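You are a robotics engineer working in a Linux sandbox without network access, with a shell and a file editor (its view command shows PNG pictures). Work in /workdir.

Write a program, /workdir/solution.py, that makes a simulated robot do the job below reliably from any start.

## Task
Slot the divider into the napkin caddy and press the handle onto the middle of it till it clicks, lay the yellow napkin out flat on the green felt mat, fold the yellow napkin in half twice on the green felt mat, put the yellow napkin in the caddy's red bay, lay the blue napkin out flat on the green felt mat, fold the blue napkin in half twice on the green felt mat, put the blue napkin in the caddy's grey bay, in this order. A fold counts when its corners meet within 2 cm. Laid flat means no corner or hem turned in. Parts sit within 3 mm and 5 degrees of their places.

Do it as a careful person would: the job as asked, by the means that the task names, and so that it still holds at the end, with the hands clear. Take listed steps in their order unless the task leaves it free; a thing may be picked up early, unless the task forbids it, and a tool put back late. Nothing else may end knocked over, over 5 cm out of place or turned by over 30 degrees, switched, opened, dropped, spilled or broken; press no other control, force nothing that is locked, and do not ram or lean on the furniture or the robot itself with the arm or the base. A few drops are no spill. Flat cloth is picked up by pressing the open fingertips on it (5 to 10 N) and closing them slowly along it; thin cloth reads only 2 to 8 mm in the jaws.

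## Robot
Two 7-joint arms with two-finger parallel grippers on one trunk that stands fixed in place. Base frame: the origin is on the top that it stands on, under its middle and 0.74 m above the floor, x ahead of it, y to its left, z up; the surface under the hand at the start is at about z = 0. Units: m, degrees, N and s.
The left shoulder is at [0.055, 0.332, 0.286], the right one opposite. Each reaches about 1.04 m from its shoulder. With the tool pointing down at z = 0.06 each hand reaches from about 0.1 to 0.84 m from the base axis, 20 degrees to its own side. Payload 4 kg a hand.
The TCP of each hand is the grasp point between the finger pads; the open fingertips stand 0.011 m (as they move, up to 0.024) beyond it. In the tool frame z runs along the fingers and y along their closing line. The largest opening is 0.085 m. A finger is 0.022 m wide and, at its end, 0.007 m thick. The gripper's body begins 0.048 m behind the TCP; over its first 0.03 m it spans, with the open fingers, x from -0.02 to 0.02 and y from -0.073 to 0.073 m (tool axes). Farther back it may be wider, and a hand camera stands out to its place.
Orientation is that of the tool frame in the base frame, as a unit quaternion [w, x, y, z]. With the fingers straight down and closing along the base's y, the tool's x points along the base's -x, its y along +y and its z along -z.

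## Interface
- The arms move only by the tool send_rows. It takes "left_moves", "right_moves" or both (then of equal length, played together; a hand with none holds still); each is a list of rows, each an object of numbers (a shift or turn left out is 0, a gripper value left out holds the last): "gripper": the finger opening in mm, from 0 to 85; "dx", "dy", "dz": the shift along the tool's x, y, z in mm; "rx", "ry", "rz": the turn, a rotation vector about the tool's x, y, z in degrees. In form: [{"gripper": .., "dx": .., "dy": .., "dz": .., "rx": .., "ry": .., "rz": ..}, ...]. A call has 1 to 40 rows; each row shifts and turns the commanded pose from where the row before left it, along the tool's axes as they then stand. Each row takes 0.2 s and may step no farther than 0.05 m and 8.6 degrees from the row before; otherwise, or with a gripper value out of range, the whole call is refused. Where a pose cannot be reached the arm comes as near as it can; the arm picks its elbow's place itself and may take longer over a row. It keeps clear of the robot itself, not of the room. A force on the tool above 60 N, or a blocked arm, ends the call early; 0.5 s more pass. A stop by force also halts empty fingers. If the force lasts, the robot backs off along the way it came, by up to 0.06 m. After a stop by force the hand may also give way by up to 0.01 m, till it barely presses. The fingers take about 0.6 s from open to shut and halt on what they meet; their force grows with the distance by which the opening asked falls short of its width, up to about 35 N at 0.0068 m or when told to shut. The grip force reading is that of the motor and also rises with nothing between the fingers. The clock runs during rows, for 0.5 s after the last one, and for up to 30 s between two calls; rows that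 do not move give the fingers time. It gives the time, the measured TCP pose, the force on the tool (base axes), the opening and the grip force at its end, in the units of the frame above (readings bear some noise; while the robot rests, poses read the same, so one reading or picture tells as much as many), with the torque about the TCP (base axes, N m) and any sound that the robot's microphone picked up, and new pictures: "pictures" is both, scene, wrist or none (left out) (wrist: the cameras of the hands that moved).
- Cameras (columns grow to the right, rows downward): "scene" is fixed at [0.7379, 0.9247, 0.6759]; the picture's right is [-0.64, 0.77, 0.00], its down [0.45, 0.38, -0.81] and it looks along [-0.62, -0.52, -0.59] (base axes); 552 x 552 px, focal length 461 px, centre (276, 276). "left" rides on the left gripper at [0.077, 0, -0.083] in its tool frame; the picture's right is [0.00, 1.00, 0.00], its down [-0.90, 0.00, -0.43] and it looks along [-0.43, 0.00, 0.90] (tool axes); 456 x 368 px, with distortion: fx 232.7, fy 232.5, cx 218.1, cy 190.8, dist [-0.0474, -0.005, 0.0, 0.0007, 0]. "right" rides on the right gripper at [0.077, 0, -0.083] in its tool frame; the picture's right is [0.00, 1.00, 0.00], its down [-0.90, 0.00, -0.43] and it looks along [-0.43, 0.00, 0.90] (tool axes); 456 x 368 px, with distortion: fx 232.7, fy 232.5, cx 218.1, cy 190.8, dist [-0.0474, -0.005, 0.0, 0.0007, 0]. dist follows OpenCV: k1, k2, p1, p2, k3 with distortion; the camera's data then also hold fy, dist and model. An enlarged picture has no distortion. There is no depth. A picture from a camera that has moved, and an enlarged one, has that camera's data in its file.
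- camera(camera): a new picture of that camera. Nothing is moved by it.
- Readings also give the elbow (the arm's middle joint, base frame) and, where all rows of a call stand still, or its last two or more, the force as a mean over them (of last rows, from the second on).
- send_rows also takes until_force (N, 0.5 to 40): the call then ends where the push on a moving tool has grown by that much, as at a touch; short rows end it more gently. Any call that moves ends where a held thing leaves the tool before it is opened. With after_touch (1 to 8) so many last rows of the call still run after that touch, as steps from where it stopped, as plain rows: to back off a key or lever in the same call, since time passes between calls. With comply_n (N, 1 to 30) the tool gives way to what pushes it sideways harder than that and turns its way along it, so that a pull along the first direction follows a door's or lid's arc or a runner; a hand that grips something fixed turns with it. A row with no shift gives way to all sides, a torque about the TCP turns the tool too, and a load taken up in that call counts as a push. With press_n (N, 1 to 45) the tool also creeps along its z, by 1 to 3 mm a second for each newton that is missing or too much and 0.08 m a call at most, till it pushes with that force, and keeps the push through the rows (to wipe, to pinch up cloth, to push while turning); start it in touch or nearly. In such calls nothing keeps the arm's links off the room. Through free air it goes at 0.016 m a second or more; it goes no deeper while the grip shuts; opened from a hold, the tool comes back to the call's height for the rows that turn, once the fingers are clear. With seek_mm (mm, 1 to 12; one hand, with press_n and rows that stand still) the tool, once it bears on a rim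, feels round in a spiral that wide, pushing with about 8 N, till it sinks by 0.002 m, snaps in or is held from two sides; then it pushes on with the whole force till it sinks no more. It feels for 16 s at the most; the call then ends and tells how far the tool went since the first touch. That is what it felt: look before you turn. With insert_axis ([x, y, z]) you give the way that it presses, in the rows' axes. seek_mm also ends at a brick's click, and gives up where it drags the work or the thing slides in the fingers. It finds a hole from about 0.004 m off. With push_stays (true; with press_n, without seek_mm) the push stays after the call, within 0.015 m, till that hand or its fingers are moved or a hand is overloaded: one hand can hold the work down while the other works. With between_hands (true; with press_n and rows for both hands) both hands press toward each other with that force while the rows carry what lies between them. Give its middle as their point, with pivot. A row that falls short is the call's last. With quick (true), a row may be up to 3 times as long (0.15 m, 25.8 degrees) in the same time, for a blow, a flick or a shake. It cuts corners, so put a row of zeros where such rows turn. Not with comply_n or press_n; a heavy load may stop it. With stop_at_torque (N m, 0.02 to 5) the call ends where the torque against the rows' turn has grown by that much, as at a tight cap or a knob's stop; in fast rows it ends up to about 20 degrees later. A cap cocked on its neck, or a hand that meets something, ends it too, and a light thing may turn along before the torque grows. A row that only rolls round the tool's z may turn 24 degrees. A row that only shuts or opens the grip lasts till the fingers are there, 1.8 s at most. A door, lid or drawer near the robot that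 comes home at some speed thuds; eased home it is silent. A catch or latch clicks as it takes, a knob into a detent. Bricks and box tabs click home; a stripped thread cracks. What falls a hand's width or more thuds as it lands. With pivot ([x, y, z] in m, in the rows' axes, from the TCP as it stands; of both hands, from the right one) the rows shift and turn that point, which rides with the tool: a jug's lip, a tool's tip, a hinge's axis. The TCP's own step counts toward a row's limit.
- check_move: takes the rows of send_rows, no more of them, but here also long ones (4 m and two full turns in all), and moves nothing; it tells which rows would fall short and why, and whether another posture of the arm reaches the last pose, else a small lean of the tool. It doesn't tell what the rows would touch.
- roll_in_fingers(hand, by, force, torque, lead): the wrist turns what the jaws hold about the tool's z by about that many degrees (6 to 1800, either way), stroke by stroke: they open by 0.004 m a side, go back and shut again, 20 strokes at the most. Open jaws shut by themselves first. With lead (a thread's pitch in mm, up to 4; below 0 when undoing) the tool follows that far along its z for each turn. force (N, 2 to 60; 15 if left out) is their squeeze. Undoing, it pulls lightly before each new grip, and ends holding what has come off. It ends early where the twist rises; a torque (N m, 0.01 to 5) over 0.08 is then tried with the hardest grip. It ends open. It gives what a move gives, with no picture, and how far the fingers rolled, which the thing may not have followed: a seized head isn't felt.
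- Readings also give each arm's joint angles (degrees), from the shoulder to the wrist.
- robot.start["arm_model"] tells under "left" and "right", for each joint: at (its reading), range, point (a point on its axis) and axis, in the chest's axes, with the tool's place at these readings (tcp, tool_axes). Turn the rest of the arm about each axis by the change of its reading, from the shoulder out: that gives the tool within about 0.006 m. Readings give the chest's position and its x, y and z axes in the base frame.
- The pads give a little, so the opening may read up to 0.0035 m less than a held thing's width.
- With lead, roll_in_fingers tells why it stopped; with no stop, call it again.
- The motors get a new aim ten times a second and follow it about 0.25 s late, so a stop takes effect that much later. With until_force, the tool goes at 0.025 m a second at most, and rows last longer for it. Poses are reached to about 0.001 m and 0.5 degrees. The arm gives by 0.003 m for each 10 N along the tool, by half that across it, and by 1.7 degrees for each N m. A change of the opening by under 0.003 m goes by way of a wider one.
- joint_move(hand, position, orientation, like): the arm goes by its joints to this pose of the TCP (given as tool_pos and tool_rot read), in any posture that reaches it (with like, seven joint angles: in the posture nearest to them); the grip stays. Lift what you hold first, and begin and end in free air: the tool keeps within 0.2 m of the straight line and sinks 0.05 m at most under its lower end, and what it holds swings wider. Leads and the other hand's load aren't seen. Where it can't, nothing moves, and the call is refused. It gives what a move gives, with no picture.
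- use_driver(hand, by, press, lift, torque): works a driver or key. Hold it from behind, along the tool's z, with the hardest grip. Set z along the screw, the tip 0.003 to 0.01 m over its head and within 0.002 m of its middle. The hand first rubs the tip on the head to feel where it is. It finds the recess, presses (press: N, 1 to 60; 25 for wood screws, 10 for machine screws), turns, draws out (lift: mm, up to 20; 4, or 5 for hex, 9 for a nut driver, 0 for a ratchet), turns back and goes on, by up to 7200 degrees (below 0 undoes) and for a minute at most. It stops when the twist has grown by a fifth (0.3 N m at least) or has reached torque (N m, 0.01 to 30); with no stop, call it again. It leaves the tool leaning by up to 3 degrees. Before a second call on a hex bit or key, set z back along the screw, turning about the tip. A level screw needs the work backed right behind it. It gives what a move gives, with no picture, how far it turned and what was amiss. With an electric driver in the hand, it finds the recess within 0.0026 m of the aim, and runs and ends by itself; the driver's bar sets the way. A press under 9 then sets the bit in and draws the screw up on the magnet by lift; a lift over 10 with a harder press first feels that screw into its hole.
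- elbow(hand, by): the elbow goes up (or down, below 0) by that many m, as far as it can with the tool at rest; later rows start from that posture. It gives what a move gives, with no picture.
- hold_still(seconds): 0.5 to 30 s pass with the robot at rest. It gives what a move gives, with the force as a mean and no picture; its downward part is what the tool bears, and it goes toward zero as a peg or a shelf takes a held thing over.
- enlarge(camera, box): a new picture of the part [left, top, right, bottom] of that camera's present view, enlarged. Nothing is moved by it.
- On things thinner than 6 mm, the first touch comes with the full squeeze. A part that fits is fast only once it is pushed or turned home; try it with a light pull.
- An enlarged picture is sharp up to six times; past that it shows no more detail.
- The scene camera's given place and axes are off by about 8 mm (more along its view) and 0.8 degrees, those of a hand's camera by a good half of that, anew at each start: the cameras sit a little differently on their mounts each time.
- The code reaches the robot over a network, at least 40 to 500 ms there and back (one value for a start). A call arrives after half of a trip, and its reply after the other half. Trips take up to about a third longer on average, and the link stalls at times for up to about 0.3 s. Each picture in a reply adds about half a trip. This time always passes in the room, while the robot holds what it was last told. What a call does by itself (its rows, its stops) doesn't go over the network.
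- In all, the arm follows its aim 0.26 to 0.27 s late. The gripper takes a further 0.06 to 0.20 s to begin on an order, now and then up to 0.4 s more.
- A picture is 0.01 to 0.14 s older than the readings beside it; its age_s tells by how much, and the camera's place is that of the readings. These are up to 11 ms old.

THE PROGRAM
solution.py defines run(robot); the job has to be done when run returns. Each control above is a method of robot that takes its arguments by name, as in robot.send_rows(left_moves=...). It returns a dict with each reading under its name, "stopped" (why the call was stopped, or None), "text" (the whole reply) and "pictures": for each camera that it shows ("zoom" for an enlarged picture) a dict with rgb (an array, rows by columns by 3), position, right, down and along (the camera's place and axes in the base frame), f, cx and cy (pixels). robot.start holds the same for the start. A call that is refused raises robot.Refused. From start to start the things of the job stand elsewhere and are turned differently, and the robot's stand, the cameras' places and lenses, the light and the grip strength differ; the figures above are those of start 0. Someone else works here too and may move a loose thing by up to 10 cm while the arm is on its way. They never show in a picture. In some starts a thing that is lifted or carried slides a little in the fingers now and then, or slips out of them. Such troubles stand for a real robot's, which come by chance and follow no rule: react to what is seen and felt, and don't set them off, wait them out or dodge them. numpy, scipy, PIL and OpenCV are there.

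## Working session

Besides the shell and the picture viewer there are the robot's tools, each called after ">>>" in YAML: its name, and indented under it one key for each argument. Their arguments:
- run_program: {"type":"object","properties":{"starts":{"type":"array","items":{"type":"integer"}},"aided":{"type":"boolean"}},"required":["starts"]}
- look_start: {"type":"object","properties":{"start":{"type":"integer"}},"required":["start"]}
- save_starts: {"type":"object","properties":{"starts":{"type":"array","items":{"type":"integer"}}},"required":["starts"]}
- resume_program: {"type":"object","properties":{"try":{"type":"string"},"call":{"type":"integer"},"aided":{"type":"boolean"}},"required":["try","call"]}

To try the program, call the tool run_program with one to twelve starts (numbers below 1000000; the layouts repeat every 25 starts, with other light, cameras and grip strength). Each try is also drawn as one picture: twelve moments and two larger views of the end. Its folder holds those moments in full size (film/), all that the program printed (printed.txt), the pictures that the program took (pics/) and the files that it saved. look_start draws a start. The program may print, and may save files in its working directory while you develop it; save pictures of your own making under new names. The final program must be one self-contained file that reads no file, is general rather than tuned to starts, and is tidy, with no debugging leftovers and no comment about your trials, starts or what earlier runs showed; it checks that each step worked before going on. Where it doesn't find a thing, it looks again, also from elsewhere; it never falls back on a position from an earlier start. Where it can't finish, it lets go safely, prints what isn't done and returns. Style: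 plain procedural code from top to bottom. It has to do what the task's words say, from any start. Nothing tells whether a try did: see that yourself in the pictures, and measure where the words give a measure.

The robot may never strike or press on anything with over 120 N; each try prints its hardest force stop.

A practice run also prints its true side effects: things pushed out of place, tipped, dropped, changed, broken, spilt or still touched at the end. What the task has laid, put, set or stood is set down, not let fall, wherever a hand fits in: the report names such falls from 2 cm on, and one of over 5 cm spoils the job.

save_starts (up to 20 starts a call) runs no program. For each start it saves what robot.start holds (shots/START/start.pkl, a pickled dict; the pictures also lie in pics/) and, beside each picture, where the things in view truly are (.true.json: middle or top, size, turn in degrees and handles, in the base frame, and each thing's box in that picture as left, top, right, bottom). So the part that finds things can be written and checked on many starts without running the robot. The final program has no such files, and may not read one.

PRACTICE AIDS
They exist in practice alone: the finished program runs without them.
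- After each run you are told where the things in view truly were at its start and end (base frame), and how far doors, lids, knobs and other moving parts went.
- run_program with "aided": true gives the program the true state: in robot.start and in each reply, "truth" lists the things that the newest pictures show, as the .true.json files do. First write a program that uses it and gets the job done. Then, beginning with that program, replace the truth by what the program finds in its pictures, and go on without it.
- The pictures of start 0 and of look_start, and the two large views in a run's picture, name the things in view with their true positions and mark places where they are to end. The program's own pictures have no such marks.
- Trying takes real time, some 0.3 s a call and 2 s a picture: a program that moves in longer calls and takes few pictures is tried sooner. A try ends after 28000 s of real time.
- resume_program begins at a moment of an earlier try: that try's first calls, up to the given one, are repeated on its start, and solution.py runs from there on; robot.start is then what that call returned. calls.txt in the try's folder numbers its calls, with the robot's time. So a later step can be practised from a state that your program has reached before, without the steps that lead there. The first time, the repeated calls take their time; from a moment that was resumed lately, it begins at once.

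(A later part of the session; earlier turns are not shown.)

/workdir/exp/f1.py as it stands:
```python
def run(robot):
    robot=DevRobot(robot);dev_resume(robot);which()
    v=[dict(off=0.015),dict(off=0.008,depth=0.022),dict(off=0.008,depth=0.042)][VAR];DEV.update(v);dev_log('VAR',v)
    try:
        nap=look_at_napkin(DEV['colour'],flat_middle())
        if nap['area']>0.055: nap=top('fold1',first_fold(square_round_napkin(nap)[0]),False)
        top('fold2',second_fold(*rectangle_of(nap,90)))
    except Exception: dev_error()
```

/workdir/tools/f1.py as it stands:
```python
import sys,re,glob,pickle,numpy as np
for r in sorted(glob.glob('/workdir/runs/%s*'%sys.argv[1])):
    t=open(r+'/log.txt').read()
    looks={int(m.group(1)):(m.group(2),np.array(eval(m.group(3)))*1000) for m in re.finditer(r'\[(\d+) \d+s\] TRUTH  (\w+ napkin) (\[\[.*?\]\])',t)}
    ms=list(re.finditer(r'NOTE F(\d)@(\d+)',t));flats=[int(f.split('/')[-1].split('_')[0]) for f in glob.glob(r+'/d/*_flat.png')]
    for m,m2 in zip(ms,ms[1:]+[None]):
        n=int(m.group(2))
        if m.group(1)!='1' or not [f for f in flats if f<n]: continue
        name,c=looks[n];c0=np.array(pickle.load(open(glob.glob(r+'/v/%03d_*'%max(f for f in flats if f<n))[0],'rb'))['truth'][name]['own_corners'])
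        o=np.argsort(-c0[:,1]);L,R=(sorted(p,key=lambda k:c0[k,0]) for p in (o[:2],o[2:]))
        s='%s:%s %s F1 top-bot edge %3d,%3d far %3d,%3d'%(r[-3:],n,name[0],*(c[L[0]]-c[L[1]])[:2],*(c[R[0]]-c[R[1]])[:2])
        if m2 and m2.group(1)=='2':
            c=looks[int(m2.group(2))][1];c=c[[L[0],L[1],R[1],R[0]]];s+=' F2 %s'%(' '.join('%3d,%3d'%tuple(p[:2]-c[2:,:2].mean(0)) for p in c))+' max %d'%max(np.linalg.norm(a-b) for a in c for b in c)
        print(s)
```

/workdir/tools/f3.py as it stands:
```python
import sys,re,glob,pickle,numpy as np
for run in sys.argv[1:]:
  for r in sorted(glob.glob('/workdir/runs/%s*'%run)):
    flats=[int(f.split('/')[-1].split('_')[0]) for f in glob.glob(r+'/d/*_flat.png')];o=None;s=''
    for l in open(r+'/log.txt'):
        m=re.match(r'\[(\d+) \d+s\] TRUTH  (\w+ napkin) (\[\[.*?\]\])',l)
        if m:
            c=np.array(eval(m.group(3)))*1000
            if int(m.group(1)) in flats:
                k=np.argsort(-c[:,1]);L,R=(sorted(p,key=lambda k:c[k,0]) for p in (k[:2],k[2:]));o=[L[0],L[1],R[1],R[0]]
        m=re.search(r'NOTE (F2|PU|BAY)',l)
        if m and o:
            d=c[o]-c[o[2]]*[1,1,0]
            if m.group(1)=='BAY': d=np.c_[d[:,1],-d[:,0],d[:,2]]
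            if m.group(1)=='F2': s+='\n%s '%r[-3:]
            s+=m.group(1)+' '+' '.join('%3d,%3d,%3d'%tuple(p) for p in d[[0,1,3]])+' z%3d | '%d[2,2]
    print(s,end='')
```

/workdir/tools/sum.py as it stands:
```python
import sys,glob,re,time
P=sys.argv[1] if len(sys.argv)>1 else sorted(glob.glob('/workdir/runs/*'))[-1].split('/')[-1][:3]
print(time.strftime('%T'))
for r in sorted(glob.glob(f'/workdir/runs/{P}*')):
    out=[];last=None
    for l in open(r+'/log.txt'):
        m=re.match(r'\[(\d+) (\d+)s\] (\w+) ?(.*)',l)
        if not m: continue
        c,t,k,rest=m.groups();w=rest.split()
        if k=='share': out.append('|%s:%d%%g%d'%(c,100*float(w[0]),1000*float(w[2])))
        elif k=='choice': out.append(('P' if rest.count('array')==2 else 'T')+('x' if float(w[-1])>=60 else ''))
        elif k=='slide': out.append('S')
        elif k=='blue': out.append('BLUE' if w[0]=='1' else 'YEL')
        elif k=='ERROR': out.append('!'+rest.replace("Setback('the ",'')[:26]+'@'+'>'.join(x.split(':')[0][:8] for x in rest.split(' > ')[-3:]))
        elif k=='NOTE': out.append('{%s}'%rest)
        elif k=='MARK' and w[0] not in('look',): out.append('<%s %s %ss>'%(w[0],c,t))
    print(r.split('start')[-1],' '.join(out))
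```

>>> run_program:
  starts: [945,927,928,929,931,932,937,938,939,940,942,944]
  aided: true

```text
start 945: the program ran to its end; ended at 598 s after 238 calls; force stops 0; side effects: none; picture: runs/075_start945/film.png
truly, at the start (base frame, m): napkin caddy middle [0.25, 0.679, 0.02], turned 93.0 degrees; caddy divider middle [0.165, 0.675, 0.044], turned 93.0 degrees; caddy handle middle [0.34, 0.683, 0.017], turned 103.0 degrees; yellow napkin middle [0.385, 0.081, 0.018], its own corners [[0.376, -0.02, 0.001], [0.412, 0.059, 0.002], [0.328, 0.189, 0.006], [0.335, 0.058, 0.001]], 28% lying open; green felt mat top [0.25, 0.375, 0.003], turned 90.0 degrees; caddy's red bay top [0.341, 0.683, 0.006], turned 93.0 degrees; blue napkin middle [0.122, 0.086, 0.015], its own corners [[0.109, 0.03, 0.001], [0.031, 0.125, 0.001], [0.068, 0.18, 0.003], [0.192, 0.112, 0.001]], 38% lying open; caddy's grey bay top [0.16, 0.675, 0.006], turned 93.0 degrees; teal sock middle [0.27, -0.11, 0.004], its own corners (two of the hem, then the upper outer ends) [[0.413, -0.142, 0.005], [0.276, -0.044, 0.005], [0.119, -0.122, 0.006], [0.147, -0.172, 0.007]], the middle of its top edge [0.299, -0.114, 0.001], 100% lying open; teal sock middle [0.27, -0.215, 0.004], its own corners (two of the hem, then the upper outer ends) [[0.413, -0.247, 0.005], [0.276, -0.149, 0.005], [0.119, -0.227, 0.006], [0.147, -0.277, 0.007]], the middle of its top edge [0.299, -0.219, 0.001], 100% lying open
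truly, at the end (base frame, m): napkin caddy middle [0.25, 0.679, 0.02], turned 93.0 degrees; caddy divider middle [0.165, 0.675, 0.044], turned 93.0 degrees; caddy handle middle [0.16, 0.676, 0.058], turned 103.0 degrees; yellow napkin middle [0.338, 0.677, 0.009], its own corners [[0.278, 0.751, 0.007], [0.272, 0.732, 0.007], [0.283, 0.746, 0.02], [0.283, 0.747, 0.008]], 28% lying open; green felt mat top [0.25, 0.375, 0.003], turned 90.0 degrees; caddy's red bay top [0.341, 0.683, 0.006], turned 93.0 degrees; blue napkin middle [0.122, 0.086, 0.015], its own corners [[0.109, 0.03, 0.001], [0.031, 0.125, 0.001], [0.068, 0.18, 0.003], [0.192, 0.112, 0.001]], 38% lying open; caddy's grey bay top [0.16, 0.675, 0.006], turned 93.0 degrees; teal sock middle [0.27, -0.11, 0.004], its own corners (two of the hem, then the upper outer ends) [[0.413, -0.142, 0.005], [0.276, -0.044, 0.005], [0.119, -0.122, 0.006], [0.147, -0.172, 0.007]], the middle of its top edge [0.299, -0.114, 0.001], 100% lying open; teal sock middle [0.27, -0.215, 0.004], its own corners (two of the hem, then the upper outer ends) [[0.413, -0.247, 0.005], [0.276, -0.149, 0.005], [0.119, -0.227, 0.006], [0.147, -0.277, 0.007]], the middle of its top edge [0.299, -0.219, 0.001], 100% lying open

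start 927: the program ran to its end; ended at 452 s after 162 calls; force stops 0; side effects: none; picture: runs/075_start927/film.png
truly, at the start (base frame, m): napkin caddy middle [0.242, 0.663, 0.02], turned 90.0 degrees; caddy divider middle [0.157, 0.663, 0.044], turned 90.0 degrees; caddy handle middle [0.332, 0.664, 0.017], turned 100.0 degrees; yellow napkin middle [0.361, 0.134, 0.015], its own corners [[0.42, 0.04, 0.001], [0.43, 0.131, 0.001], [0.247, 0.202, 0.006], [0.325, 0.079, 0.001]], 31% lying open; green felt mat top [0.25, 0.375, 0.003], turned 90.0 degrees; caddy's red bay top [0.333, 0.664, 0.006], turned 90.0 degrees; blue napkin middle [0.112, 0.113, 0.019], its own corners [[0.101, 0.076, 0.001], [0.017, 0.142, 0.028], [0.082, 0.211, 0.007], [0.158, 0.114, 0.003]], 32% lying open; caddy's grey bay top [0.152, 0.663, 0.006], turned 90.0 degrees; teal sock middle [0.27, -0.11, 0.004], its own corners (two of the hem, then the upper outer ends) [[0.413, -0.142, 0.005], [0.276, -0.044, 0.005], [0.119, -0.122, 0.006], [0.147, -0.172, 0.007]], the middle of its top edge [0.299, -0.114, 0.001], 100% lying open; teal sock middle [0.27, -0.215, 0.004], its own corners (two of the hem, then the upper outer ends) [[0.413, -0.247, 0.005], [0.276, -0.149, 0.005], [0.119, -0.227, 0.006], [0.147, -0.277, 0.007]], the middle of its top edge [0.299, -0.219, 0.001], 100% lying open
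truly, at the end (base frame, m): napkin caddy middle [0.242, 0.663, 0.02], turned 90.0 degrees; caddy divider middle [0.157, 0.663, 0.044], turned 90.0 degrees; caddy handle middle [0.152, 0.663, 0.058], turned 100.0 degrees; yellow napkin middle [0.27, 0.37, 0.004], its own corners [[0.406, 0.507, 0.006], [0.39, 0.247, 0.022], [0.131, 0.244, 0.011], [0.137, 0.504, 0.014]], 98% lying open; green felt mat top [0.25, 0.375, 0.003], turned 90.0 degrees; caddy's red bay top [0.333, 0.664, 0.006], turned 90.0 degrees; blue napkin middle [0.113, 0.113, 0.019], its own corners [[0.101, 0.076, 0.001], [0.017, 0.142, 0.028], [0.094, 0.222, 0.008], [0.16, 0.115, 0.003]], 32% lying open; caddy's grey bay top [0.152, 0.663, 0.006], turned 90.0 degrees; teal sock middle [0.27, -0.11, 0.004], its own corners (two of the hem, then the upper outer ends) [[0.413, -0.142, 0.005], [0.276, -0.044, 0.005], [0.119, -0.122, 0.006], [0.147, -0.172, 0.007]], the middle of its top edge [0.299, -0.114, 0.001], 100% lying open; teal sock middle [0.27, -0.215, 0.004], its own corners (two of the hem, then the upper outer ends) [[0.413, -0.247, 0.005], [0.276, -0.149, 0.005], [0.119, -0.227, 0.006], [0.147, -0.277, 0.007]], the middle of its top edge [0.299, -0.219, 0.001], 100% lying open
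Setback: stopped in row 23 (left hand): the held thing left the tool; the commanded pose is now the measured one

start 928: the program ran to its end; ended at 454 s after 161 calls; force stops 0; side effects: none; picture: runs/075_start928/film.png
truly, at the start (base frame, m): napkin caddy middle [0.216, 0.725, 0.02], turned 90.0 degrees; caddy divider middle [0.131, 0.726, 0.044], turned 90.0 degrees; caddy handle middle [0.306, 0.725, 0.017], turned 100.0 degrees; yellow napkin middle [0.381, 0.18, 0.02], its own corners [[0.356, 0.071, 0.001], [0.432, 0.139, 0.002], [0.328, 0.29, 0.006], [0.326, 0.157, 0.001]], 28% lying open; green felt mat top [0.25, 0.425, 0.003], turned 90.0 degrees; caddy's red bay top [0.307, 0.725, 0.006], turned 90.0 degrees; blue napkin middle [0.108, 0.119, 0.017], its own corners [[0.115, 0.084, 0.01], [0.019, 0.133, 0.009], [0.034, 0.212, 0.003], [0.212, 0.145, 0.001]], 37% lying open; caddy's grey bay top [0.126, 0.726, 0.006], turned 90.0 degrees; teal sock middle [0.27, -0.06, 0.004], its own corners (two of the hem, then the upper outer ends) [[0.413, -0.092, 0.005], [0.276, 0.006, 0.005], [0.119, -0.072, 0.006], [0.147, -0.122, 0.007]], the middle of its top edge [0.299, -0.064, 0.001], 100% lying open; teal sock middle [0.27, -0.165, 0.004], its own corners (two of the hem, then the upper outer ends) [[0.413, -0.197, 0.005], [0.276, -0.099, 0.005], [0.119, -0.177, 0.006], [0.147, -0.227, 0.007]], the middle of its top edge [0.299, -0.169, 0.001], 100% lying open
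truly, at the end (base frame, m): napkin caddy middle [0.216, 0.725, 0.02], turned 90.0 degrees; caddy divider middle [0.131, 0.726, 0.044], turned 90.0 degrees; caddy handle middle [0.126, 0.726, 0.058], turned 100.0 degrees; yellow napkin middle [0.33, 0.393, 0.004], its own corners [[0.187, 0.53, 0.004], [0.204, 0.258, 0.013], [0.475, 0.264, 0.001], [0.462, 0.525, 0.001]], 99% lying open; green felt mat top [0.25, 0.425, 0.003], turned 90.0 degrees; caddy's red bay top [0.307, 0.725, 0.006], turned 90.0 degrees; blue napkin middle [0.108, 0.119, 0.017], its own corners [[0.115, 0.084, 0.01], [0.019, 0.133, 0.009], [0.034, 0.212, 0.003], [0.212, 0.145, 0.001]], 37% lying open; caddy's grey bay top [0.126, 0.726, 0.006], turned 90.0 degrees; teal sock middle [0.27, -0.06, 0.004], its own corners (two of the hem, then the upper outer ends) [[0.413, -0.092, 0.005], [0.276, 0.006, 0.005], [0.119, -0.072, 0.006], [0.147, -0.122, 0.007]], the middle of its top edge [0.299, -0.064, 0.001], 100% lying open; teal sock middle [0.27, -0.165, 0.004], its own corners (two of the hem, then the upper outer ends) [[0.413, -0.197, 0.005], [0.276, -0.099, 0.005], [0.119, -0.177, 0.006], [0.147, -0.227, 0.007]], the middle of its top edge [0.299, -0.169, 0.001], 100% lying open

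start 929: the program ran to its end; ended at 537 s after 212 calls; force stops 0; side effects: none; picture: runs/075_start929/film.png
truly, at the start (base frame, m): napkin caddy middle [0.16, 0.679, 0.02], turned 91.0 degrees; caddy divider middle [0.075, 0.677, 0.044], turned 91.0 degrees; caddy handle middle [0.25, 0.68, 0.017], turned 101.0 degrees; yellow napkin middle [0.388, 0.102, 0.017], its own corners [[0.371, 0.003, 0.002], [0.428, 0.071, 0.001], [0.337, 0.21, 0.007], [0.329, 0.079, 0.001]], 30% lying open; green felt mat top [0.25, 0.375, 0.003], turned 90.0 degrees; caddy's red bay top [0.251, 0.68, 0.006], turned 91.0 degrees; blue napkin middle [0.15, 0.084, 0.017], its own corners [[0.162, 0.036, 0.001], [0.067, 0.104, 0.007], [0.095, 0.207, 0.005], [0.259, 0.091, 0.001]], 38% lying open; caddy's grey bay top [0.069, 0.677, 0.006], turned 91.0 degrees; teal sock middle [0.27, -0.11, 0.004], its own corners (two of the hem, then the upper outer ends) [[0.413, -0.142, 0.005], [0.276, -0.044, 0.005], [0.119, -0.122, 0.006], [0.147, -0.172, 0.007]], the middle of its top edge [0.299, -0.114, 0.001], 100% lying open
truly, at the end (base frame, m): napkin caddy middle [0.16, 0.679, 0.02], turned 91.0 degrees; caddy divider middle [0.075, 0.677, 0.044], turned 91.0 degrees; caddy handle middle [0.069, 0.677, 0.058], turned 101.0 degrees; yellow napkin middle [0.252, 0.68, 0.01], its own corners [[0.197, 0.755, 0.007], [0.187, 0.738, 0.007], [0.198, 0.755, 0.011], [0.198, 0.753, 0.008]], 27% lying open; green felt mat top [0.25, 0.375, 0.003], turned 90.0 degrees; caddy's red bay top [0.251, 0.68, 0.006], turned 91.0 degrees; blue napkin middle [0.15, 0.084, 0.017], its own corners [[0.162, 0.036, 0.001], [0.067, 0.104, 0.007], [0.095, 0.207, 0.005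], [0.259, 0.091, 0.001]], 38% lying open; caddy's grey bay top [0.069, 0.677, 0.006], turned 91.0 degrees; teal sock middle [0.27, -0.11, 0.004], its own corners (two of the hem, then the upper outer ends) [[0.413, -0.142, 0.005], [0.276, -0.044, 0.005], [0.119, -0.122, 0.006], [0.147, -0.172, 0.007]], the middle of its top edge [0.299, -0.114, 0.001], 100% lying open; teal sock middle [0.27, -0.215, 0.004], its own corners (two of the hem, then the upper outer ends) [[0.413, -0.247, 0.005], [0.276, -0.149, 0.005], [0.119, -0.227, 0.006], [0.147, -0.277, 0.007]], the middle of its top edge [0.299, -0.219, 0.001], 100% lying open

start 931: the program ran to its end; ended at 446 s after 155 calls; force stops 0; side effects: none; picture: runs/075_start931/film.png
truly, at the start (base frame, m): napkin caddy middle [0.235, 0.677, 0.02], turned 93.0 degrees; caddy divider middle [0.15, 0.673, 0.044], turned 93.0 degrees; caddy handle middle [0.325, 0.682, 0.017], turned 103.0 degrees; yellow napkin middle [0.372, 0.165, 0.02], its own corners [[0.413, 0.069, 0.001], [0.431, 0.152, 0.001], [0.286, 0.242, 0.005], [0.305, 0.11, 0.001]], 30% lying open; green felt mat top [0.25, 0.375, 0.003], turned 90.0 degrees; caddy's red bay top [0.326, 0.682, 0.006], turned 93.0 degrees; blue napkin middle [0.127, 0.087, 0.017], its own corners [[0.132, 0.047, 0.001], [0.028, 0.117, 0.006], [0.069, 0.206, 0.005], [0.238, 0.091, 0.001]], 39% lying open; caddy's grey bay top [0.144, 0.673, 0.006], turned 93.0 degrees; teal sock middle [0.27, -0.11, 0.004], its own corners (two of the hem, then the upper outer ends) [[0.413, -0.142, 0.005], [0.276, -0.044, 0.005], [0.119, -0.122, 0.006], [0.147, -0.172, 0.007]], the middle of its top edge [0.299, -0.114, 0.001], 100% lying open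; teal sock middle [0.27, -0.215, 0.004], its own corners (two of the hem, then the upper outer ends) [[0.413, -0.247, 0.005], [0.276, -0.149, 0.005], [0.119, -0.227, 0.006], [0.147, -0.277, 0.007]], the middle of its top edge [0.299, -0.219, 0.001], 100% lying open
truly, at the end (base frame, m): napkin caddy middle [0.235, 0.677, 0.02], turned 93.0 degrees; caddy divider middle [0.15, 0.673, 0.044], turned 93.0 degrees; caddy handle middle [0.145, 0.674, 0.058], turned 103.0 degrees; yellow napkin middle [0.304, 0.345, 0.004], its own corners [[0.449, 0.212, 0.001], [0.438, 0.487, 0.003], [0.16, 0.478, 0.004], [0.187, 0.219, 0.004]], 100% lying open; green felt mat top [0.25, 0.375, 0.003], turned 90.0 degrees; caddy's red bay top [0.326, 0.682, 0.006], turned 93.0 degrees; blue napkin middle [0.127, 0.087, 0.017], its own corners [[0.132, 0.047, 0.001], [0.028, 0.117, 0.006], [0.069, 0.206, 0.005], [0.238, 0.091, 0.001]], 39% lying open; caddy's grey bay top [0.144, 0.673, 0.006], turned 93.0 degrees; teal sock middle [0.27, -0.11, 0.004], its own corners (two of the hem, then the upper outer ends) [[0.413, -0.142, 0.005], [0.276, -0.044, 0.005], [0.119, -0.122, 0.006], [0.147, -0.172, 0.007]], the middle of its top edge [0.299, -0.114, 0.001], 100% lying open; teal sock middle [0.27, -0.215, 0.004], its own corners (two of the hem, then the upper outer ends) [[0.413, -0.247, 0.005], [0.276, -0.149, 0.005], [0.119, -0.227, 0.006], [0.147, -0.277, 0.007]], the middle of its top edge [0.299, -0.219, 0.001], 100% lying open

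start 932: the program ran to its end; ended at 589 s after 233 calls; force stops 0; side effects: none; picture: runs/075_start932/film.png
truly, at the start (base frame, m): napkin caddy middle [0.258, 0.663, 0.02], turned 94.0 degrees; caddy divider middle [0.173, 0.658, 0.044], turned 94.0 degrees; caddy handle middle [0.348, 0.669, 0.017], turned 104.0 degrees; yellow napkin middle [0.366, 0.165, 0.017], its own corners [[0.359, 0.057, 0.001], [0.417, 0.141, 0.001], [0.299, 0.26, 0.006], [0.309, 0.14, 0.001]], 32% lying open; green felt mat top [0.25, 0.375, 0.003], turned 90.0 degrees; caddy's red bay top [0.349, 0.669, 0.006], turned 94.0 degrees; blue napkin middle [0.119, 0.102, 0.016], its own corners [[0.093, 0.046, 0.001], [0.04, 0.152, 0.012], [0.089, 0.209, 0.004], [0.217, 0.113, 0.001]], 36% lying open; caddy's grey bay top [0.168, 0.658, 0.006], turned 94.0 degrees; teal sock middle [0.27, -0.11, 0.004], its own corners (two of the hem, then the upper outer ends) [[0.413, -0.142, 0.005], [0.276, -0.044, 0.005], [0.119, -0.122, 0.006], [0.147, -0.172, 0.007]], the middle of its top edge [0.299, -0.114, 0.001], 100% lying open; teal sock middle [0.27, -0.215, 0.004], its own corners (two of the hem, then the upper outer ends) [[0.413, -0.247, 0.005], [0.276, -0.149, 0.005], [0.119, -0.227, 0.006], [0.147, -0.277, 0.007]], the middle of its top edge [0.299, -0.219, 0.001], 100% lying open
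truly, at the end (base frame, m): napkin caddy middle [0.258, 0.663, 0.02], turned 94.0 degrees; caddy divider middle [0.173, 0.658, 0.044], turned 94.0 degrees; caddy handle middle [0.166, 0.658, 0.058], turned 104.0 degrees; yellow napkin middle [0.343, 0.662, 0.01], its own corners [[0.286, 0.737, 0.007], [0.278, 0.718, 0.007], [0.284, 0.729, 0.011], [0.284, 0.728, 0.008]], 26% lying open; green felt mat top [0.25, 0.375, 0.003], turned 90.0 degrees; caddy's red bay top [0.349, 0.669, 0.006], turned 94.0 degrees; blue napkin middle [0.119, 0.102, 0.016], its own corners [[0.093, 0.046, 0.001], [0.04, 0.152, 0.012], [0.089, 0.209, 0.004], [0.217, 0.113, 0.001]], 36% lying open; caddy's grey bay top [0.168, 0.658, 0.006], turned 94.0 degrees; teal sock middle [0.27, -0.11, 0.004], its own corners (two of the hem, then the upper outer ends) [[0.413, -0.142, 0.005], [0.276, -0.044, 0.005], [0.119, -0.122, 0.006], [0.147, -0.172, 0.007]], the middle of its top edge [0.299, -0.114, 0.001], 100% lying open

start 937: the program ran to its end; ended at 469 s after 177 calls; force stops 0; side effects: none; picture: runs/075_start937/film.png
truly, at the start (base frame, m): napkin caddy middle [0.124, 0.73, 0.02], turned -82.0 degrees; caddy divider middle [0.208, 0.742, 0.044], turned -82.0 degrees; caddy handle middle [0.034, 0.718, 0.017], turned -72.0 degrees; yellow napkin middle [0.323, 0.159, 0.018], its own corners [[0.341, 0.05, 0.006], [0.364, 0.141, 0.001], [0.237, 0.251, 0.004], [0.269, 0.116, 0.001]], 27% lying open; green felt mat top [0.2, 0.425, 0.003], turned 90.0 degrees; caddy's red bay top [0.034, 0.718, 0.006], turned -82.0 degrees; blue napkin middle [0.039, 0.126, 0.015], its own corners [[0.047, 0.109, 0.004], [-0.054, 0.132, 0.023], [-0.053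, 0.214, 0.001], [0.138, 0.17, 0.001]], 37% lying open; caddy's grey bay top [0.213, 0.743, 0.006], turned -82.0 degrees; teal sock middle [0.22, -0.06, 0.004], its own corners (two of the hem, then the upper outer ends) [[0.363, -0.092, 0.005], [0.226, 0.006, 0.005], [0.069, -0.072, 0.006], [0.097, -0.122, 0.007]], the middle of its top edge [0.249, -0.064, 0.001], 100% lying open; teal sock middle [0.22, -0.165, 0.004], its own corners (two of the hem, then the upper outer ends) [[0.363, -0.197, 0.005], [0.226, -0.099, 0.005], [0.069, -0.177, 0.006], [0.097, -0.227, 0.007]], the middle of its top edge [0.249, -0.169, 0.001], 100% lying open
truly, at the end (base frame, m): napkin caddy middle [0.124, 0.73, 0.02], turned -82.0 degrees; caddy divider middle [0.208, 0.742, 0.044], turned -82.0 degrees; caddy handle middle [0.213, 0.742, 0.058], turned -72.0 degrees; yellow napkin middle [0.298, 0.391, 0.004], its own corners [[0.408, 0.266, 0.001], [0.432, 0.527, -0.005], [0.159, 0.529, 0.004], [0.179, 0.274, 0.004]], 96% lying open; green felt mat top [0.2, 0.425, 0.003], turned 90.0 degrees; caddy's red bay top [0.034, 0.718, 0.006], turned -82.0 degrees; blue napkin middle [0.039, 0.126, 0.015], its own corners [[0.047, 0.109, 0.004], [-0.054, 0.132, 0.023], [-0.053, 0.214, 0.001], [0.138, 0.17, 0.001]], 37% lying open; caddy's grey bay top [0.213, 0.743, 0.006], turned -82.0 degrees; teal sock middle [0.22, -0.06, 0.004], its own corners (two of the hem, then the upper outer ends) [[0.363, -0.092, 0.005], [0.226, 0.006, 0.005], [0.069, -0.072, 0.006], [0.097, -0.122, 0.007]], the middle of its top edge [0.249, -0.064, 0.001], 100% lying open; teal sock middle [0.22, -0.165, 0.004], its own corners (two of the hem, then the upper outer ends) [[0.363, -0.197, 0.005],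 [0.226, -0.099, 0.005], [0.069, -0.177, 0.006], [0.097, -0.227, 0.007]], the middle of its top edge [0.249, -0.169, 0.001], 100% lying open

start 938: the program ran to its end; ended at 539 s after 199 calls; force stops 0; side effects: none; picture: runs/075_start938/film.png
truly, at the start (base frame, m): napkin caddy middle [0.215, 0.676, 0.02], turned 89.0 degrees; caddy divider middle [0.13, 0.677, 0.044], turned 89.0 degrees; caddy handle middle [0.305, 0.675, 0.017], turned 99.0 degrees; yellow napkin middle [0.362, 0.095, 0.017], its own corners [[0.347, 0.001, 0.003], [0.403, 0.069, 0.001], [0.3, 0.187, 0.005], [0.307, 0.047, 0.001]], 28% lying open; green felt mat top [0.25, 0.375, 0.003], turned 90.0 degrees; caddy's red bay top [0.305, 0.675, 0.006], turned 89.0 degrees; blue napkin middle [0.129, 0.114, 0.015], its own corners [[0.131, 0.057, 0.001], [0.037, 0.125, 0.001], [0.091, 0.262, 0.004], [0.218, 0.125, 0.001]], 41% lying open; caddy's grey bay top [0.124, 0.677, 0.006], turned 89.0 degrees; teal sock middle [0.27, -0.11, 0.004], its own corners (two of the hem, then the upper outer ends) [[0.413, -0.142, 0.005], [0.276, -0.044, 0.005], [0.119, -0.122, 0.006], [0.147, -0.172, 0.007]], the middle of its top edge [0.299, -0.114, 0.001], 100% lying open; teal sock middle [0.27, -0.215, 0.004], its own corners (two of the hem, then the upper outer ends) [[0.413, -0.247, 0.005], [0.276, -0.149, 0.005], [0.119, -0.227, 0.006], [0.147, -0.277, 0.007]], the middle of its top edge [0.299, -0.219, 0.001], 100% lying open
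truly, at the end (base frame, m): napkin caddy middle [0.215, 0.676, 0.02], turned 89.0 degrees; caddy divider middle [0.13, 0.677, 0.044], turned 89.0 degrees; caddy handle middle [0.125, 0.676, 0.058], turned 99.0 degrees; yellow napkin middle [0.306, 0.684, 0.012], its own corners [[0.255, 0.75, 0.008], [0.253, 0.751, 0.007], [0.267, 0.746, 0.007], [0.245, 0.746, 0.013]], 25% lying open; green felt mat top [0.25, 0.375, 0.003], turned 90.0 degrees; caddy's red bay top [0.305, 0.675, 0.006], turned 89.0 degrees; blue napkin middle [0.129, 0.114, 0.015], its own corners [[0.131, 0.057, 0.001], [0.037, 0.125, 0.001], [0.089, 0.26, 0.004], [0.218, 0.125, 0.001]], 41% lying open; caddy's grey bay top [0.124, 0.677, 0.006], turned 89.0 degrees; teal sock middle [0.27, -0.11, 0.004], its own corners (two of the hem, then the upper outer ends) [[0.413, -0.142, 0.005], [0.276, -0.044, 0.005], [0.119, -0.122, 0.006], [0.147, -0.172, 0.007]], the middle of its top edge [0.299, -0.114, 0.001], 100% lying open

start 939: the program ran to its end; ended at 586 s after 192 calls; force stops 0; side effects: none; picture: runs/075_start939/film.png
truly, at the start (base frame, m): napkin caddy middle [0.24, 0.678, 0.02], turned 88.0 degrees; caddy divider middle [0.155, 0.682, 0.044], turned 88.0 degrees; caddy handle middle [0.33, 0.674, 0.017], turned 98.0 degrees; yellow napkin middle [0.382, 0.142, 0.016], its own corners [[0.432, 0.046, 0.001], [0.454, 0.121, 0.001], [0.273, 0.188, 0.015], [0.352, 0.093, 0.001]], 33% lying open; green felt mat top [0.25, 0.375, 0.003], turned 90.0 degrees; caddy's red bay top [0.33, 0.674, 0.006], turned 88.0 degrees; blue napkin middle [0.139, 0.054, 0.017], its own corners [[0.152, 0.021, 0.001], [0.065, 0.094, 0.012], [0.071, 0.16,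 0.001], [0.255, 0.074, 0.001]], 38% lying open; caddy's grey bay top [0.149, 0.682, 0.006], turned 88.0 degrees; teal sock middle [0.27, -0.11, 0.004], its own corners (two of the hem, then the upper outer ends) [[0.413, -0.142, 0.005], [0.276, -0.044, 0.005], [0.119, -0.122, 0.006], [0.147, -0.172, 0.007]], the middle of its top edge [0.299, -0.114, 0.001], 100% lying open; teal sock middle [0.27, -0.215, 0.004], its own corners (two of the hem, then the upper outer ends) [[0.413, -0.247, 0.005], [0.276, -0.149, 0.005], [0.119, -0.227, 0.006], [0.147, -0.277, 0.007]], the middle of its top edge [0.299, -0.219, 0.001], 100% lying open
truly, at the end (base frame, m): napkin caddy middle [0.24, 0.678, 0.02], turned 88.0 degrees; caddy divider middle [0.155, 0.682, 0.044], turned 88.0 degrees; caddy handle middle [0.15, 0.683, 0.058], turned 98.0 degrees; yellow napkin middle [0.356, 0.278, 0.008], its own corners [[0.422, 0.341, 0.007], [0.413, 0.344, 0.005], [0.425, 0.341, 0.004], [0.419, 0.338, 0.006]], 26% lying open; green felt mat top [0.25, 0.375, 0.003], turned 90.0 degrees; caddy's red bay top [0.33, 0.674, 0.006], turned 88.0 degrees; blue napkin middle [0.139, 0.054, 0.017], its own corners [[0.152, 0.021, 0.001], [0.065, 0.094, 0.012], [0.071, 0.16, 0.001], [0.255, 0.074, 0.001]], 38% lying open; teal sock middle [0.27, -0.11, 0.004], its own corners (two of the hem, then the upper outer ends) [[0.413, -0.142, 0.005], [0.276, -0.044, 0.005], [0.119, -0.122, 0.006], [0.147, -0.172, 0.007]], the middle of its top edge [0.299, -0.114, 0.001], 100% lying open; teal sock middle [0.27, -0.215, 0.004], its own corners (two of the hem, then the upper outer ends) [[0.413, -0.247, 0.005], [0.276, -0.149, 0.005], [0.119, -0.227, 0.006], [0.147, -0.277, 0.007]], the middle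 of its top edge [0.299, -0.219, 0.001], 100% lying open

start 940: the program ran to its end; ended at 605 s after 228 calls; force stops 0; side effects: none; picture: runs/075_start940/film.png
truly, at the start (base frame, m): napkin caddy middle [0.231, 0.672, 0.02], turned 90.0 degrees; caddy divider middle [0.146, 0.672, 0.044], turned 90.0 degrees; caddy handle middle [0.321, 0.672, 0.017], turned 100.0 degrees; yellow napkin middle [0.356, 0.083, 0.016], its own corners [[0.363, -0.022, 0.001], [0.411, 0.061, 0.001], [0.266, 0.169, 0.006], [0.32, 0.014, 0.001]], 32% lying open; green felt mat top [0.25, 0.375, 0.003], turned 90.0 degrees; caddy's red bay top [0.322, 0.672, 0.006], turned 90.0 degrees; blue napkin middle [0.126, 0.089, 0.017], its own corners [[0.127, 0.08, 0.002], [0.053, 0.146, 0.001], [0.076, 0.19, 0.001], [0.228, 0.107, 0.001]], 32% lying open; caddy's grey bay top [0.14, 0.672, 0.006], turned 90.0 degrees; teal sock middle [0.27, -0.11, 0.004], its own corners (two of the hem, then the upper outer ends) [[0.413, -0.142, 0.005], [0.276, -0.044, 0.005], [0.119, -0.122, 0.006], [0.147, -0.172, 0.007]], the middle of its top edge [0.299, -0.114, 0.001], 100% lying open
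truly, at the end (base frame, m): napkin caddy middle [0.231, 0.672, 0.02], turned 90.0 degrees; caddy divider middle [0.146, 0.672, 0.044], turned 90.0 degrees; caddy handle middle [0.14, 0.671, 0.058], turned 100.0 degrees; yellow napkin middle [0.318, 0.667, 0.009], its own corners [[0.254, 0.725, 0.007], [0.256, 0.735, 0.009], [0.254, 0.737, 0.011], [0.25, 0.729, 0.01]], 27% lying open; green felt mat top [0.25, 0.375, 0.003], turned 90.0 degrees; caddy's red bay top [0.322, 0.672, 0.006], turned 90.0 degrees; blue napkin middle [0.126, 0.089, 0.017], its own corners [[0.127, 0.08, 0.002], [0.053, 0.146, 0.001], [0.076, 0.19, 0.001], [0.228, 0.107, 0.001]], 32% lying open; caddy's grey bay top [0.14, 0.672, 0.006], turned 90.0 degrees; teal sock middle [0.27, -0.11, 0.004], its own corners (two of the hem, then the upper outer ends) [[0.413, -0.142, 0.005], [0.276, -0.044, 0.005], [0.119, -0.122, 0.006], [0.147, -0.172, 0.007]], the middle of its top edge [0.299, -0.114, 0.001], 100% lying open; teal sock middle [0.27, -0.215, 0.004], its own corners (two of the hem, then the upper outer ends) [[0.413, -0.247, 0.005], [0.276, -0.149, 0.005], [0.119, -0.227, 0.006], [0.147, -0.277, 0.007]], the middle of its top edge [0.299, -0.219, 0.001], 100% lying open
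Setback: the pictures do not agree on the mat and the caddy

start 942: the program ran to its end; ended at 604 s after 204 calls; force stops 0; side effects: none; picture: runs/075_start942/film.png
truly, at the start (base frame, m): napkin caddy middle [0.259, 0.669, 0.02], turned 92.0 degrees; caddy divider middle [0.174, 0.666, 0.044], turned 92.0 degrees; caddy handle middle [0.349, 0.672, 0.017], turned 102.0 degrees; yellow napkin middle [0.403, 0.111, 0.018], its own corners [[0.413, 0.015, 0.001], [0.472, 0.099, 0.001], [0.304, 0.193, 0.005], [0.344, 0.067, 0.004]], 27% lying open; green felt mat top [0.25, 0.375, 0.003], turned 90.0 degrees; caddy's red bay top [0.35, 0.672, 0.006], turned 92.0 degrees; blue napkin middle [0.121, 0.068, 0.016], its own corners [[0.118, 0.039, 0.001], [0.037, 0.103, 0.014], [0.082, 0.188, 0.001], [0.235, 0.071, 0.001]], 37% lying open; caddy's grey bay top [0.169, 0.666, 0.006], turned 92.0 degrees; teal sock middle [0.27, -0.11, 0.004], its own corners (two of the hem, then the upper outer ends) [[0.413, -0.142, 0.005], [0.276, -0.044, 0.005], [0.119, -0.122, 0.006], [0.147, -0.172, 0.007]], the middle of its top edge [0.299, -0.114, 0.001], 100% lying open; teal sock middle [0.27, -0.215, 0.004], its own corners (two of the hem, then the upper outer ends) [[0.413, -0.247, 0.005], [0.276, -0.149, 0.005], [0.119, -0.227, 0.006], [0.147, -0.277, 0.007]], the middle of its top edge [0.299, -0.219, 0.001], 100% lying open
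truly, at the end (base frame, m): napkin caddy middle [0.259, 0.669, 0.02], turned 92.0 degrees; caddy divider middle [0.174, 0.666, 0.044], turned 92.0 degrees; caddy handle middle [0.17, 0.665, 0.058], turned 102.0 degrees; yellow napkin middle [0.312, 0.404, 0.013], its own corners [[0.266, 0.418, 0.005], [0.371, 0.249, 0.004], [0.322, 0.331, 0.006], [0.357, 0.484, 0.006]], 43% lying open; green felt mat top [0.25, 0.375, 0.003], turned 90.0 degrees; caddy's red bay top [0.35, 0.672, 0.006], turned 92.0 degrees; blue napkin middle [0.121, 0.068, 0.016], its own corners [[0.118, 0.039, 0.001], [0.037, 0.103, 0.014], [0.082, 0.188, 0.001], [0.235, 0.071, 0.001]], 37% lying open; caddy's grey bay top [0.169, 0.666, 0.006], turned 92.0 degrees; teal sock middle [0.27, -0.11, 0.004], its own corners (two of the hem, then the upper outer ends) [[0.413, -0.142, 0.005], [0.276, -0.044, 0.005], [0.119, -0.122, 0.006], [0.147, -0.172, 0.007]], the middle of its top edge [0.299, -0.114, 0.001], 100% lying open; teal sock middle [0.27, -0.215, 0.004], its own corners (two of the hem, then the upper outer ends) [[0.413, -0.247, 0.005], [0.276, -0.149, 0.005], [0.119, -0.227, 0.006], [0.147, -0.277, 0.007]], the middle of its top edge [0.299, -0.219, 0.001], 100% lying open

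start 944: the program ran to its end; ended at 512 s after 205 calls; force stops 0; side effects: none; picture: runs/075_start944/film.png
truly, at the start (base frame, m): napkin caddy middle [0.18, 0.725, 0.02], turned 94.0 degrees; caddy divider middle [0.095, 0.72, 0.044], turned 94.0 degrees; caddy handle middle [0.27, 0.731, 0.017], turned 104.0 degrees; yellow napkin middle [0.334, 0.145, 0.018], its own corners [[0.347, 0.042, 0.001], [0.384, 0.124, 0.001], [0.259, 0.236, 0.004], [0.288, 0.112, 0.001]], 32% lying open; green felt mat top [0.2, 0.425, 0.003], turned 90.0 degrees; caddy's red bay top [0.27, 0.731, 0.006], turned 94.0 degrees; blue napkin middle [0.054, 0.13, 0.017], its own corners [[0.047, 0.086, 0.004], [-0.024, 0.167, 0.014], [-0.01, 0.245, 0.001], [0.138, 0.134, 0.002]], 36% lying open; caddy's grey bay top [0.089, 0.719, 0.006], turned 94.0 degrees; teal sock middle [0.22, -0.06, 0.004], its own corners (two of the hem, then the upper outer ends) [[0.363, -0.092, 0.005], [0.226, 0.006, 0.005], [0.069, -0.072, 0.006], [0.097, -0.122, 0.007]], the middle of its top edge [0.249, -0.064, 0.001], 100% lying open; teal sock middle [0.22, -0.165, 0.004], its own corners (two of the hem, then the upper outer ends) [[0.363, -0.197, 0.005], [0.226, -0.099, 0.005], [0.069, -0.177, 0.006], [0.097, -0.227, 0.007]], the middle of its top edge [0.249, -0.169, 0.001], 100% lying open
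truly, at the end (base frame, m): napkin caddy middle [0.18, 0.725, 0.02], turned 94.0 degrees; caddy divider middle [0.095, 0.72, 0.044], turned 94.0 degrees; caddy handle middle [0.089, 0.719, 0.058], turned 104.0 degrees; yellow napkin middle [0.27, 0.73, 0.009], its own corners [[0.203, 0.792, 0.007], [0.206, 0.794, 0.01], [0.209, 0.793, 0.011], [0.199, 0.784, 0.008]], 26% lying open; green felt mat top [0.2, 0.425, 0.003], turned 90.0 degrees; caddy's red bay top [0.27, 0.731, 0.006], turned 94.0 degrees; blue napkin middle [0.054, 0.13, 0.017], its own corners [[0.047, 0.086, 0.004], [-0.024, 0.167, 0.014], [-0.01, 0.245, 0.001], [0.138, 0.134, 0.002]], 36% lying open; caddy's grey bay top [0.089, 0.719, 0.006], turned 94.0 degrees; teal sock middle [0.22, -0.06, 0.004], its own corners (two of the hem, then the upper outer ends) [[0.363, -0.092, 0.005], [0.226, 0.006, 0.005], [0.069, -0.072, 0.006], [0.097, -0.122, 0.007]], the middle of its top edge [0.249, -0.064, 0.001], 100% lying open; teal sock middle [0.22, -0.165, 0.004], its own corners (two of the hem, then the upper outer ends) [[0.363, -0.197, 0.005], [0.226, -0.099, 0.005], [0.069, -0.177, 0.006], [0.097, -0.227, 0.007]], the middle of its top edge [0.249, -0.169, 0.001], 100% lying open
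```

```bash
cd /workdir; python3 tools/sum.py 075 | sed 's/|[0-9]*:/|/g; s/!TimeoutError.*//; s/{W [^}]*}//g; s/{ov [^}]*}//g; s/{end [^}]*} //g' | cut -c1-500; python3 tools/f1.py 075 | cut -c1-50; for r in runs/075*; do grep -q LAY $r/log.txt && echo ${r: -3} $(grep LAY $r/log.txt | awk '{printf "%s(%s,%s) ",$4,$5,$6}'); done; grep -h LAY runs/075*/log.txt | awk '{x[$4]+=$7;y[$4]+=$8;n[$4]++} END{for(k in n) print k,x[k]/n[k],y[k]/n[k]}'; python3 tools/f3.py 075
```

```text
03:51:10
927 |27%g187 T |38%g180 P |34%g212 T !Setback('stopped in row 23@trail>move>play |39%g194 P |39%g181 T {again 0.0} |37%g186 P |69%g104 P |60%g132 P |72%g80 P |90%g17 S 
928 |24%g221 T |47%g119 P |49%g188 P {again 0.0012} |70%g81 P {again 0.0} |47%g144 T |49%g123 P |43%g151 P |47%g161 P |94%g29 S |97%g10 S 
929 |27%g207 T |38%g176 P |53%g155 P |85%g41 S |98%g8 S |97%g10 S |99%g4 S |100%g3 {F1@112 8 19} {rect 270 132 g8}  {F2@178 15} {rect 137 134 g3 b4}  {PU 22 ov 27 12 31 25}  {H 37 0.0033} <hang 198 517s> {L 37} {BAY 20} {rect 134 136 g6 b6} 
931 |28%g197 T |34%g178 P |60%g141 P |88%g36 S |98%g17 S |97%g17 S |98%g16 S |98%g16 S |98%g17 S |99%g16 P |92%g18 S |99%g16 S |97%g17 S 
932 |29%g190 T |39%g190 P |51%g157 P |53%g152 P |94%g15 S |97%g12 S |97%g8 S |99%g9 S |98%g6 S |100%g3 {F1@133 6 9} {rect 271 132 g7}  {F2@199 11} {rect 139 135 g4 b6}  {PU 16 ov 29 15 25 23}  {H 25 0.0027} <hang 219 568s> {L 33} {BAY 20} {rect 133 134 g5 b6} 
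937 |24%g214 T |29%g209 P |36%g188 P |78%g66 S |96%g24 S |96%g17 S |98%g15 S |97%g17 S |98%g16 P |94%g22 S |98%g17 S |96%g18 S |98%g16 S |97%g18 S |99%g16 P 
938 |26%g188 T {again 0.0} |41%g197 P {again 0.0} |52%g179 P |93%g22 S |98%g6 {F1@99 7 16} {rect 271 128 g9}  {F2@164 15} {rect 139 134 g3 b14}  {PU 18 ov 27 25 17 26}  {H 60 0.0031} <hang 185 516s> {L 51} {BAY 22} {rect 132 136 g4 b9} 
939 |31%g197 T |35%g190 P |51%g184 P |66%g101 Px P |48%g174 P |83%g46 S |97%g8 S |97%g8 S |99%g7 {F1@130 5 7} {rect 271 134 g6}  {F2@192 12} 
940 !pictures do not agree on t@Setback(><lambda>>survey |29%g194 T |46%g121 P |53%g176 P |93%g18 S |97%g9 S |96%g7 S |98%g4 {F1@128 7 13} {rect 273 133 g6}  {F2@194 9} {rect 138 137 g3 b9}  {PU 16 ov 12 18 26 22}  {H 31 0.0031} <hang 213 578s> {L 25} {BAY 12} {rect 138 137 g3 b10} 
942 |24%g216 T |30%g215 P |41%g178 P |91%g21 S |97%g6 S |99%g4 {F1@99 8 14} {rect 276 133 g10}  {F2@164 12} {rect 138 137 g5 b8}  {PU 17 ov 10 16 23 18}  {H 188 0.0025} <hang 184 549s> {L 142} {BAY 149} {rect 125 127 g12 b8} {F2@204 235} 
944 |29%g178 T |38%g148 P |65%g102 P |48%g195 P |86%g29 S |97%g6 {F1@104 6 15} {rect 273 138 g2}  {F2@170 15} {rect 138 140 g4 b10}  {PU 14 ov 22 24 26 18}  {H 22 0.0028} <hang 191 489s> {L 20} {BAY 13} {rect 136 138 g4 b9} 
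945 |25%g193 T |36%g197 P |53%g160 P |56%g157 P |94%g21 S |97%g16 S |98%g7 S |99%g12 S |98%g5 S |99%g5 {F1@138 9 21} {rect 274 131 g7}  {F2@204 17} {rect 138 134 g4 b5}  {PU 20 ov 29 16 34 28}  {H 45 0.0032} <hang 224 577s> {L 37} {BAY 22} {rect 134 136 g3 b5} 
929:112 y F1 top-bot edge   8,  0 far  12,  2 F2  
932:133 y F1 top-bot edge   9,  1 far   6,  1 F2  
938:99 y F1 top-bot edge   6, 13 far  -4,  3 F2  -
939:130 y F1 top-bot edge   4,  3 far   7,  1 F2  
940:128 y F1 top-bot edge  -1,  7 far   0, -2 F2  
942:99 y F1 top-bot edge  -7,  8 far  -7, -5 F2  -
944:104 y F1 top-bot edge  -2, 15 far  -6, -1 F2  
945:138 y F1 top-bot edge  18,  3 far   9,  0 F2  
929 A(-20,5) B(-12,4) C(-13,6) D(-11,2) E(-16,13) F(-16,0) E(-15,11) D(-13,2) C(-13,6) B(-13,5) A(-15,5) F(-16,8) Z(-13,5)
932 A(-14,5) B(-10,5) C(-9,4) D(-9,1) E(-10,6) F(-12,5) E(-10,6) D(-9,2) C(-10,3) B(-10,4) A(-14,4) F(-13,7) Z(-11,3)
938 A(1,5) B(3,5) C(3,4) D(3,3) E(4,5) F(-5,22) E(4,4) D(2,4) C(3,4) B(3,5) A(2,3) F(-2,6) Z(2,3)
939 A(-13,0) B(-11,2) C(-11,2) D(-10,-1) E(-12,3) F(-14,3) E(-12,4) D(-10,-1) C(-11,2) B(-11,2) A(-11,0) Z(-11,2)
940 A(-1,5) B(0,4) C(1,3) D(1,2) E(1,4) F(-5,12) E(1,5) D(0,2) C(2,3) B(0,3) A(-1,3) F(-4,11) Z(1,4)
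942 A(1,2) B(3,2) C(4,1) D(2,2) E(2,3) F(1,4) E(1,4) D(2,2) C(3,1) B(2,2) A(-1,2) F(1,4) Z(2,2)
944 A(3,3) B(4,5) C(5,2) D(4,2) E(5,3) F(4,5) E(5,3) D(4,2) C(5,0) B(4,1) A(2,1) F(4,3) Z(4,2)
945 A(-14,3) B(-11,4) C(-12,3) D(-10,1) E(-12,5) F(-16,7) E(-12,5) D(-10,1) C(-13,3) B(-12,3) A(-14,2) F(-16,8) Z(-12,3)
A 4.625 67.9375
B 7.375 66.4375
C 7.9375 67.375
D 4.0625 73.375
E 12 57.5
F 6.93333 64.2
Z 8.625 66.875

929 F2   0, -2,  7  -4, -4,  5 -14,  5,  4 z  4 | PU   4, -2,-20  -2, -2,-21 -15,  8,-15 z-24 | BAY   0, -1, 11  -2, -1,  8 -17, 10,  7 z  7 | 
932 F2  -6,  0,  6  -7, -1,  5 -11,  3,  4 z  3 | PU  -4,  1, -2  -6,  1, -4 -14,  7, -3 z -9 | BAY  -8,  2, 11  -9,  2,  8 -19,  8,  7 z  7 | 
938 F2  -4,  1,  7   3,-12,  6   1,  3,  4 z  6 | PU   1,  2,-12   2,-11,-23  -8,  4,-27 z-20 | BAY  -5,  8, 13  -1, -2,  8  -5,-14,  7 z  7 | 
939 F2  -3,  0,  7  -6, -3,  6 -12,  3,  5 z  4 | 
940 F2  -2,  7,  7   4,  0,  9   0,  2,  4 z  7 | PU   4,  7, -2   8,  0, -8  -6,  3,-15 z-13 | BAY  -6,  6, 10   2,  2, 11 -10,  2,  7 z  9 | 
942 F2  -2,  2,  7   7, -6,  6   2,  2,  4 z  5 | PU   2,  1,  1   7, -6,  1  -6,  5,  0 z  1 | BAY  -2,  1, 10   8, -5,  7 -141,-22,  9 z  7 | 
942 F2 -14,235,  6 -49, 82,  6 -105,169,  5 z  4 | 
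944 F2  -7,  7,  4   2, -5,  9   2,  2,  5 z  7 | PU  -6,  7, -3   2, -5, -6  -2,  2,-11 z -5 | BAY -10,  7,  8  -1, -3, 11  -2,  3,  7 z 10 | 
945 F2  -2, -5, 16  -1, -6,  5 -12,  3,  4 z  4 | PU   5, -3, -3  -1, -6,-13 -13,  7, -6 z-16 | BAY  -5, -5, 20  -4, -5,  8 -19,  6,  7 z  7 | 
```

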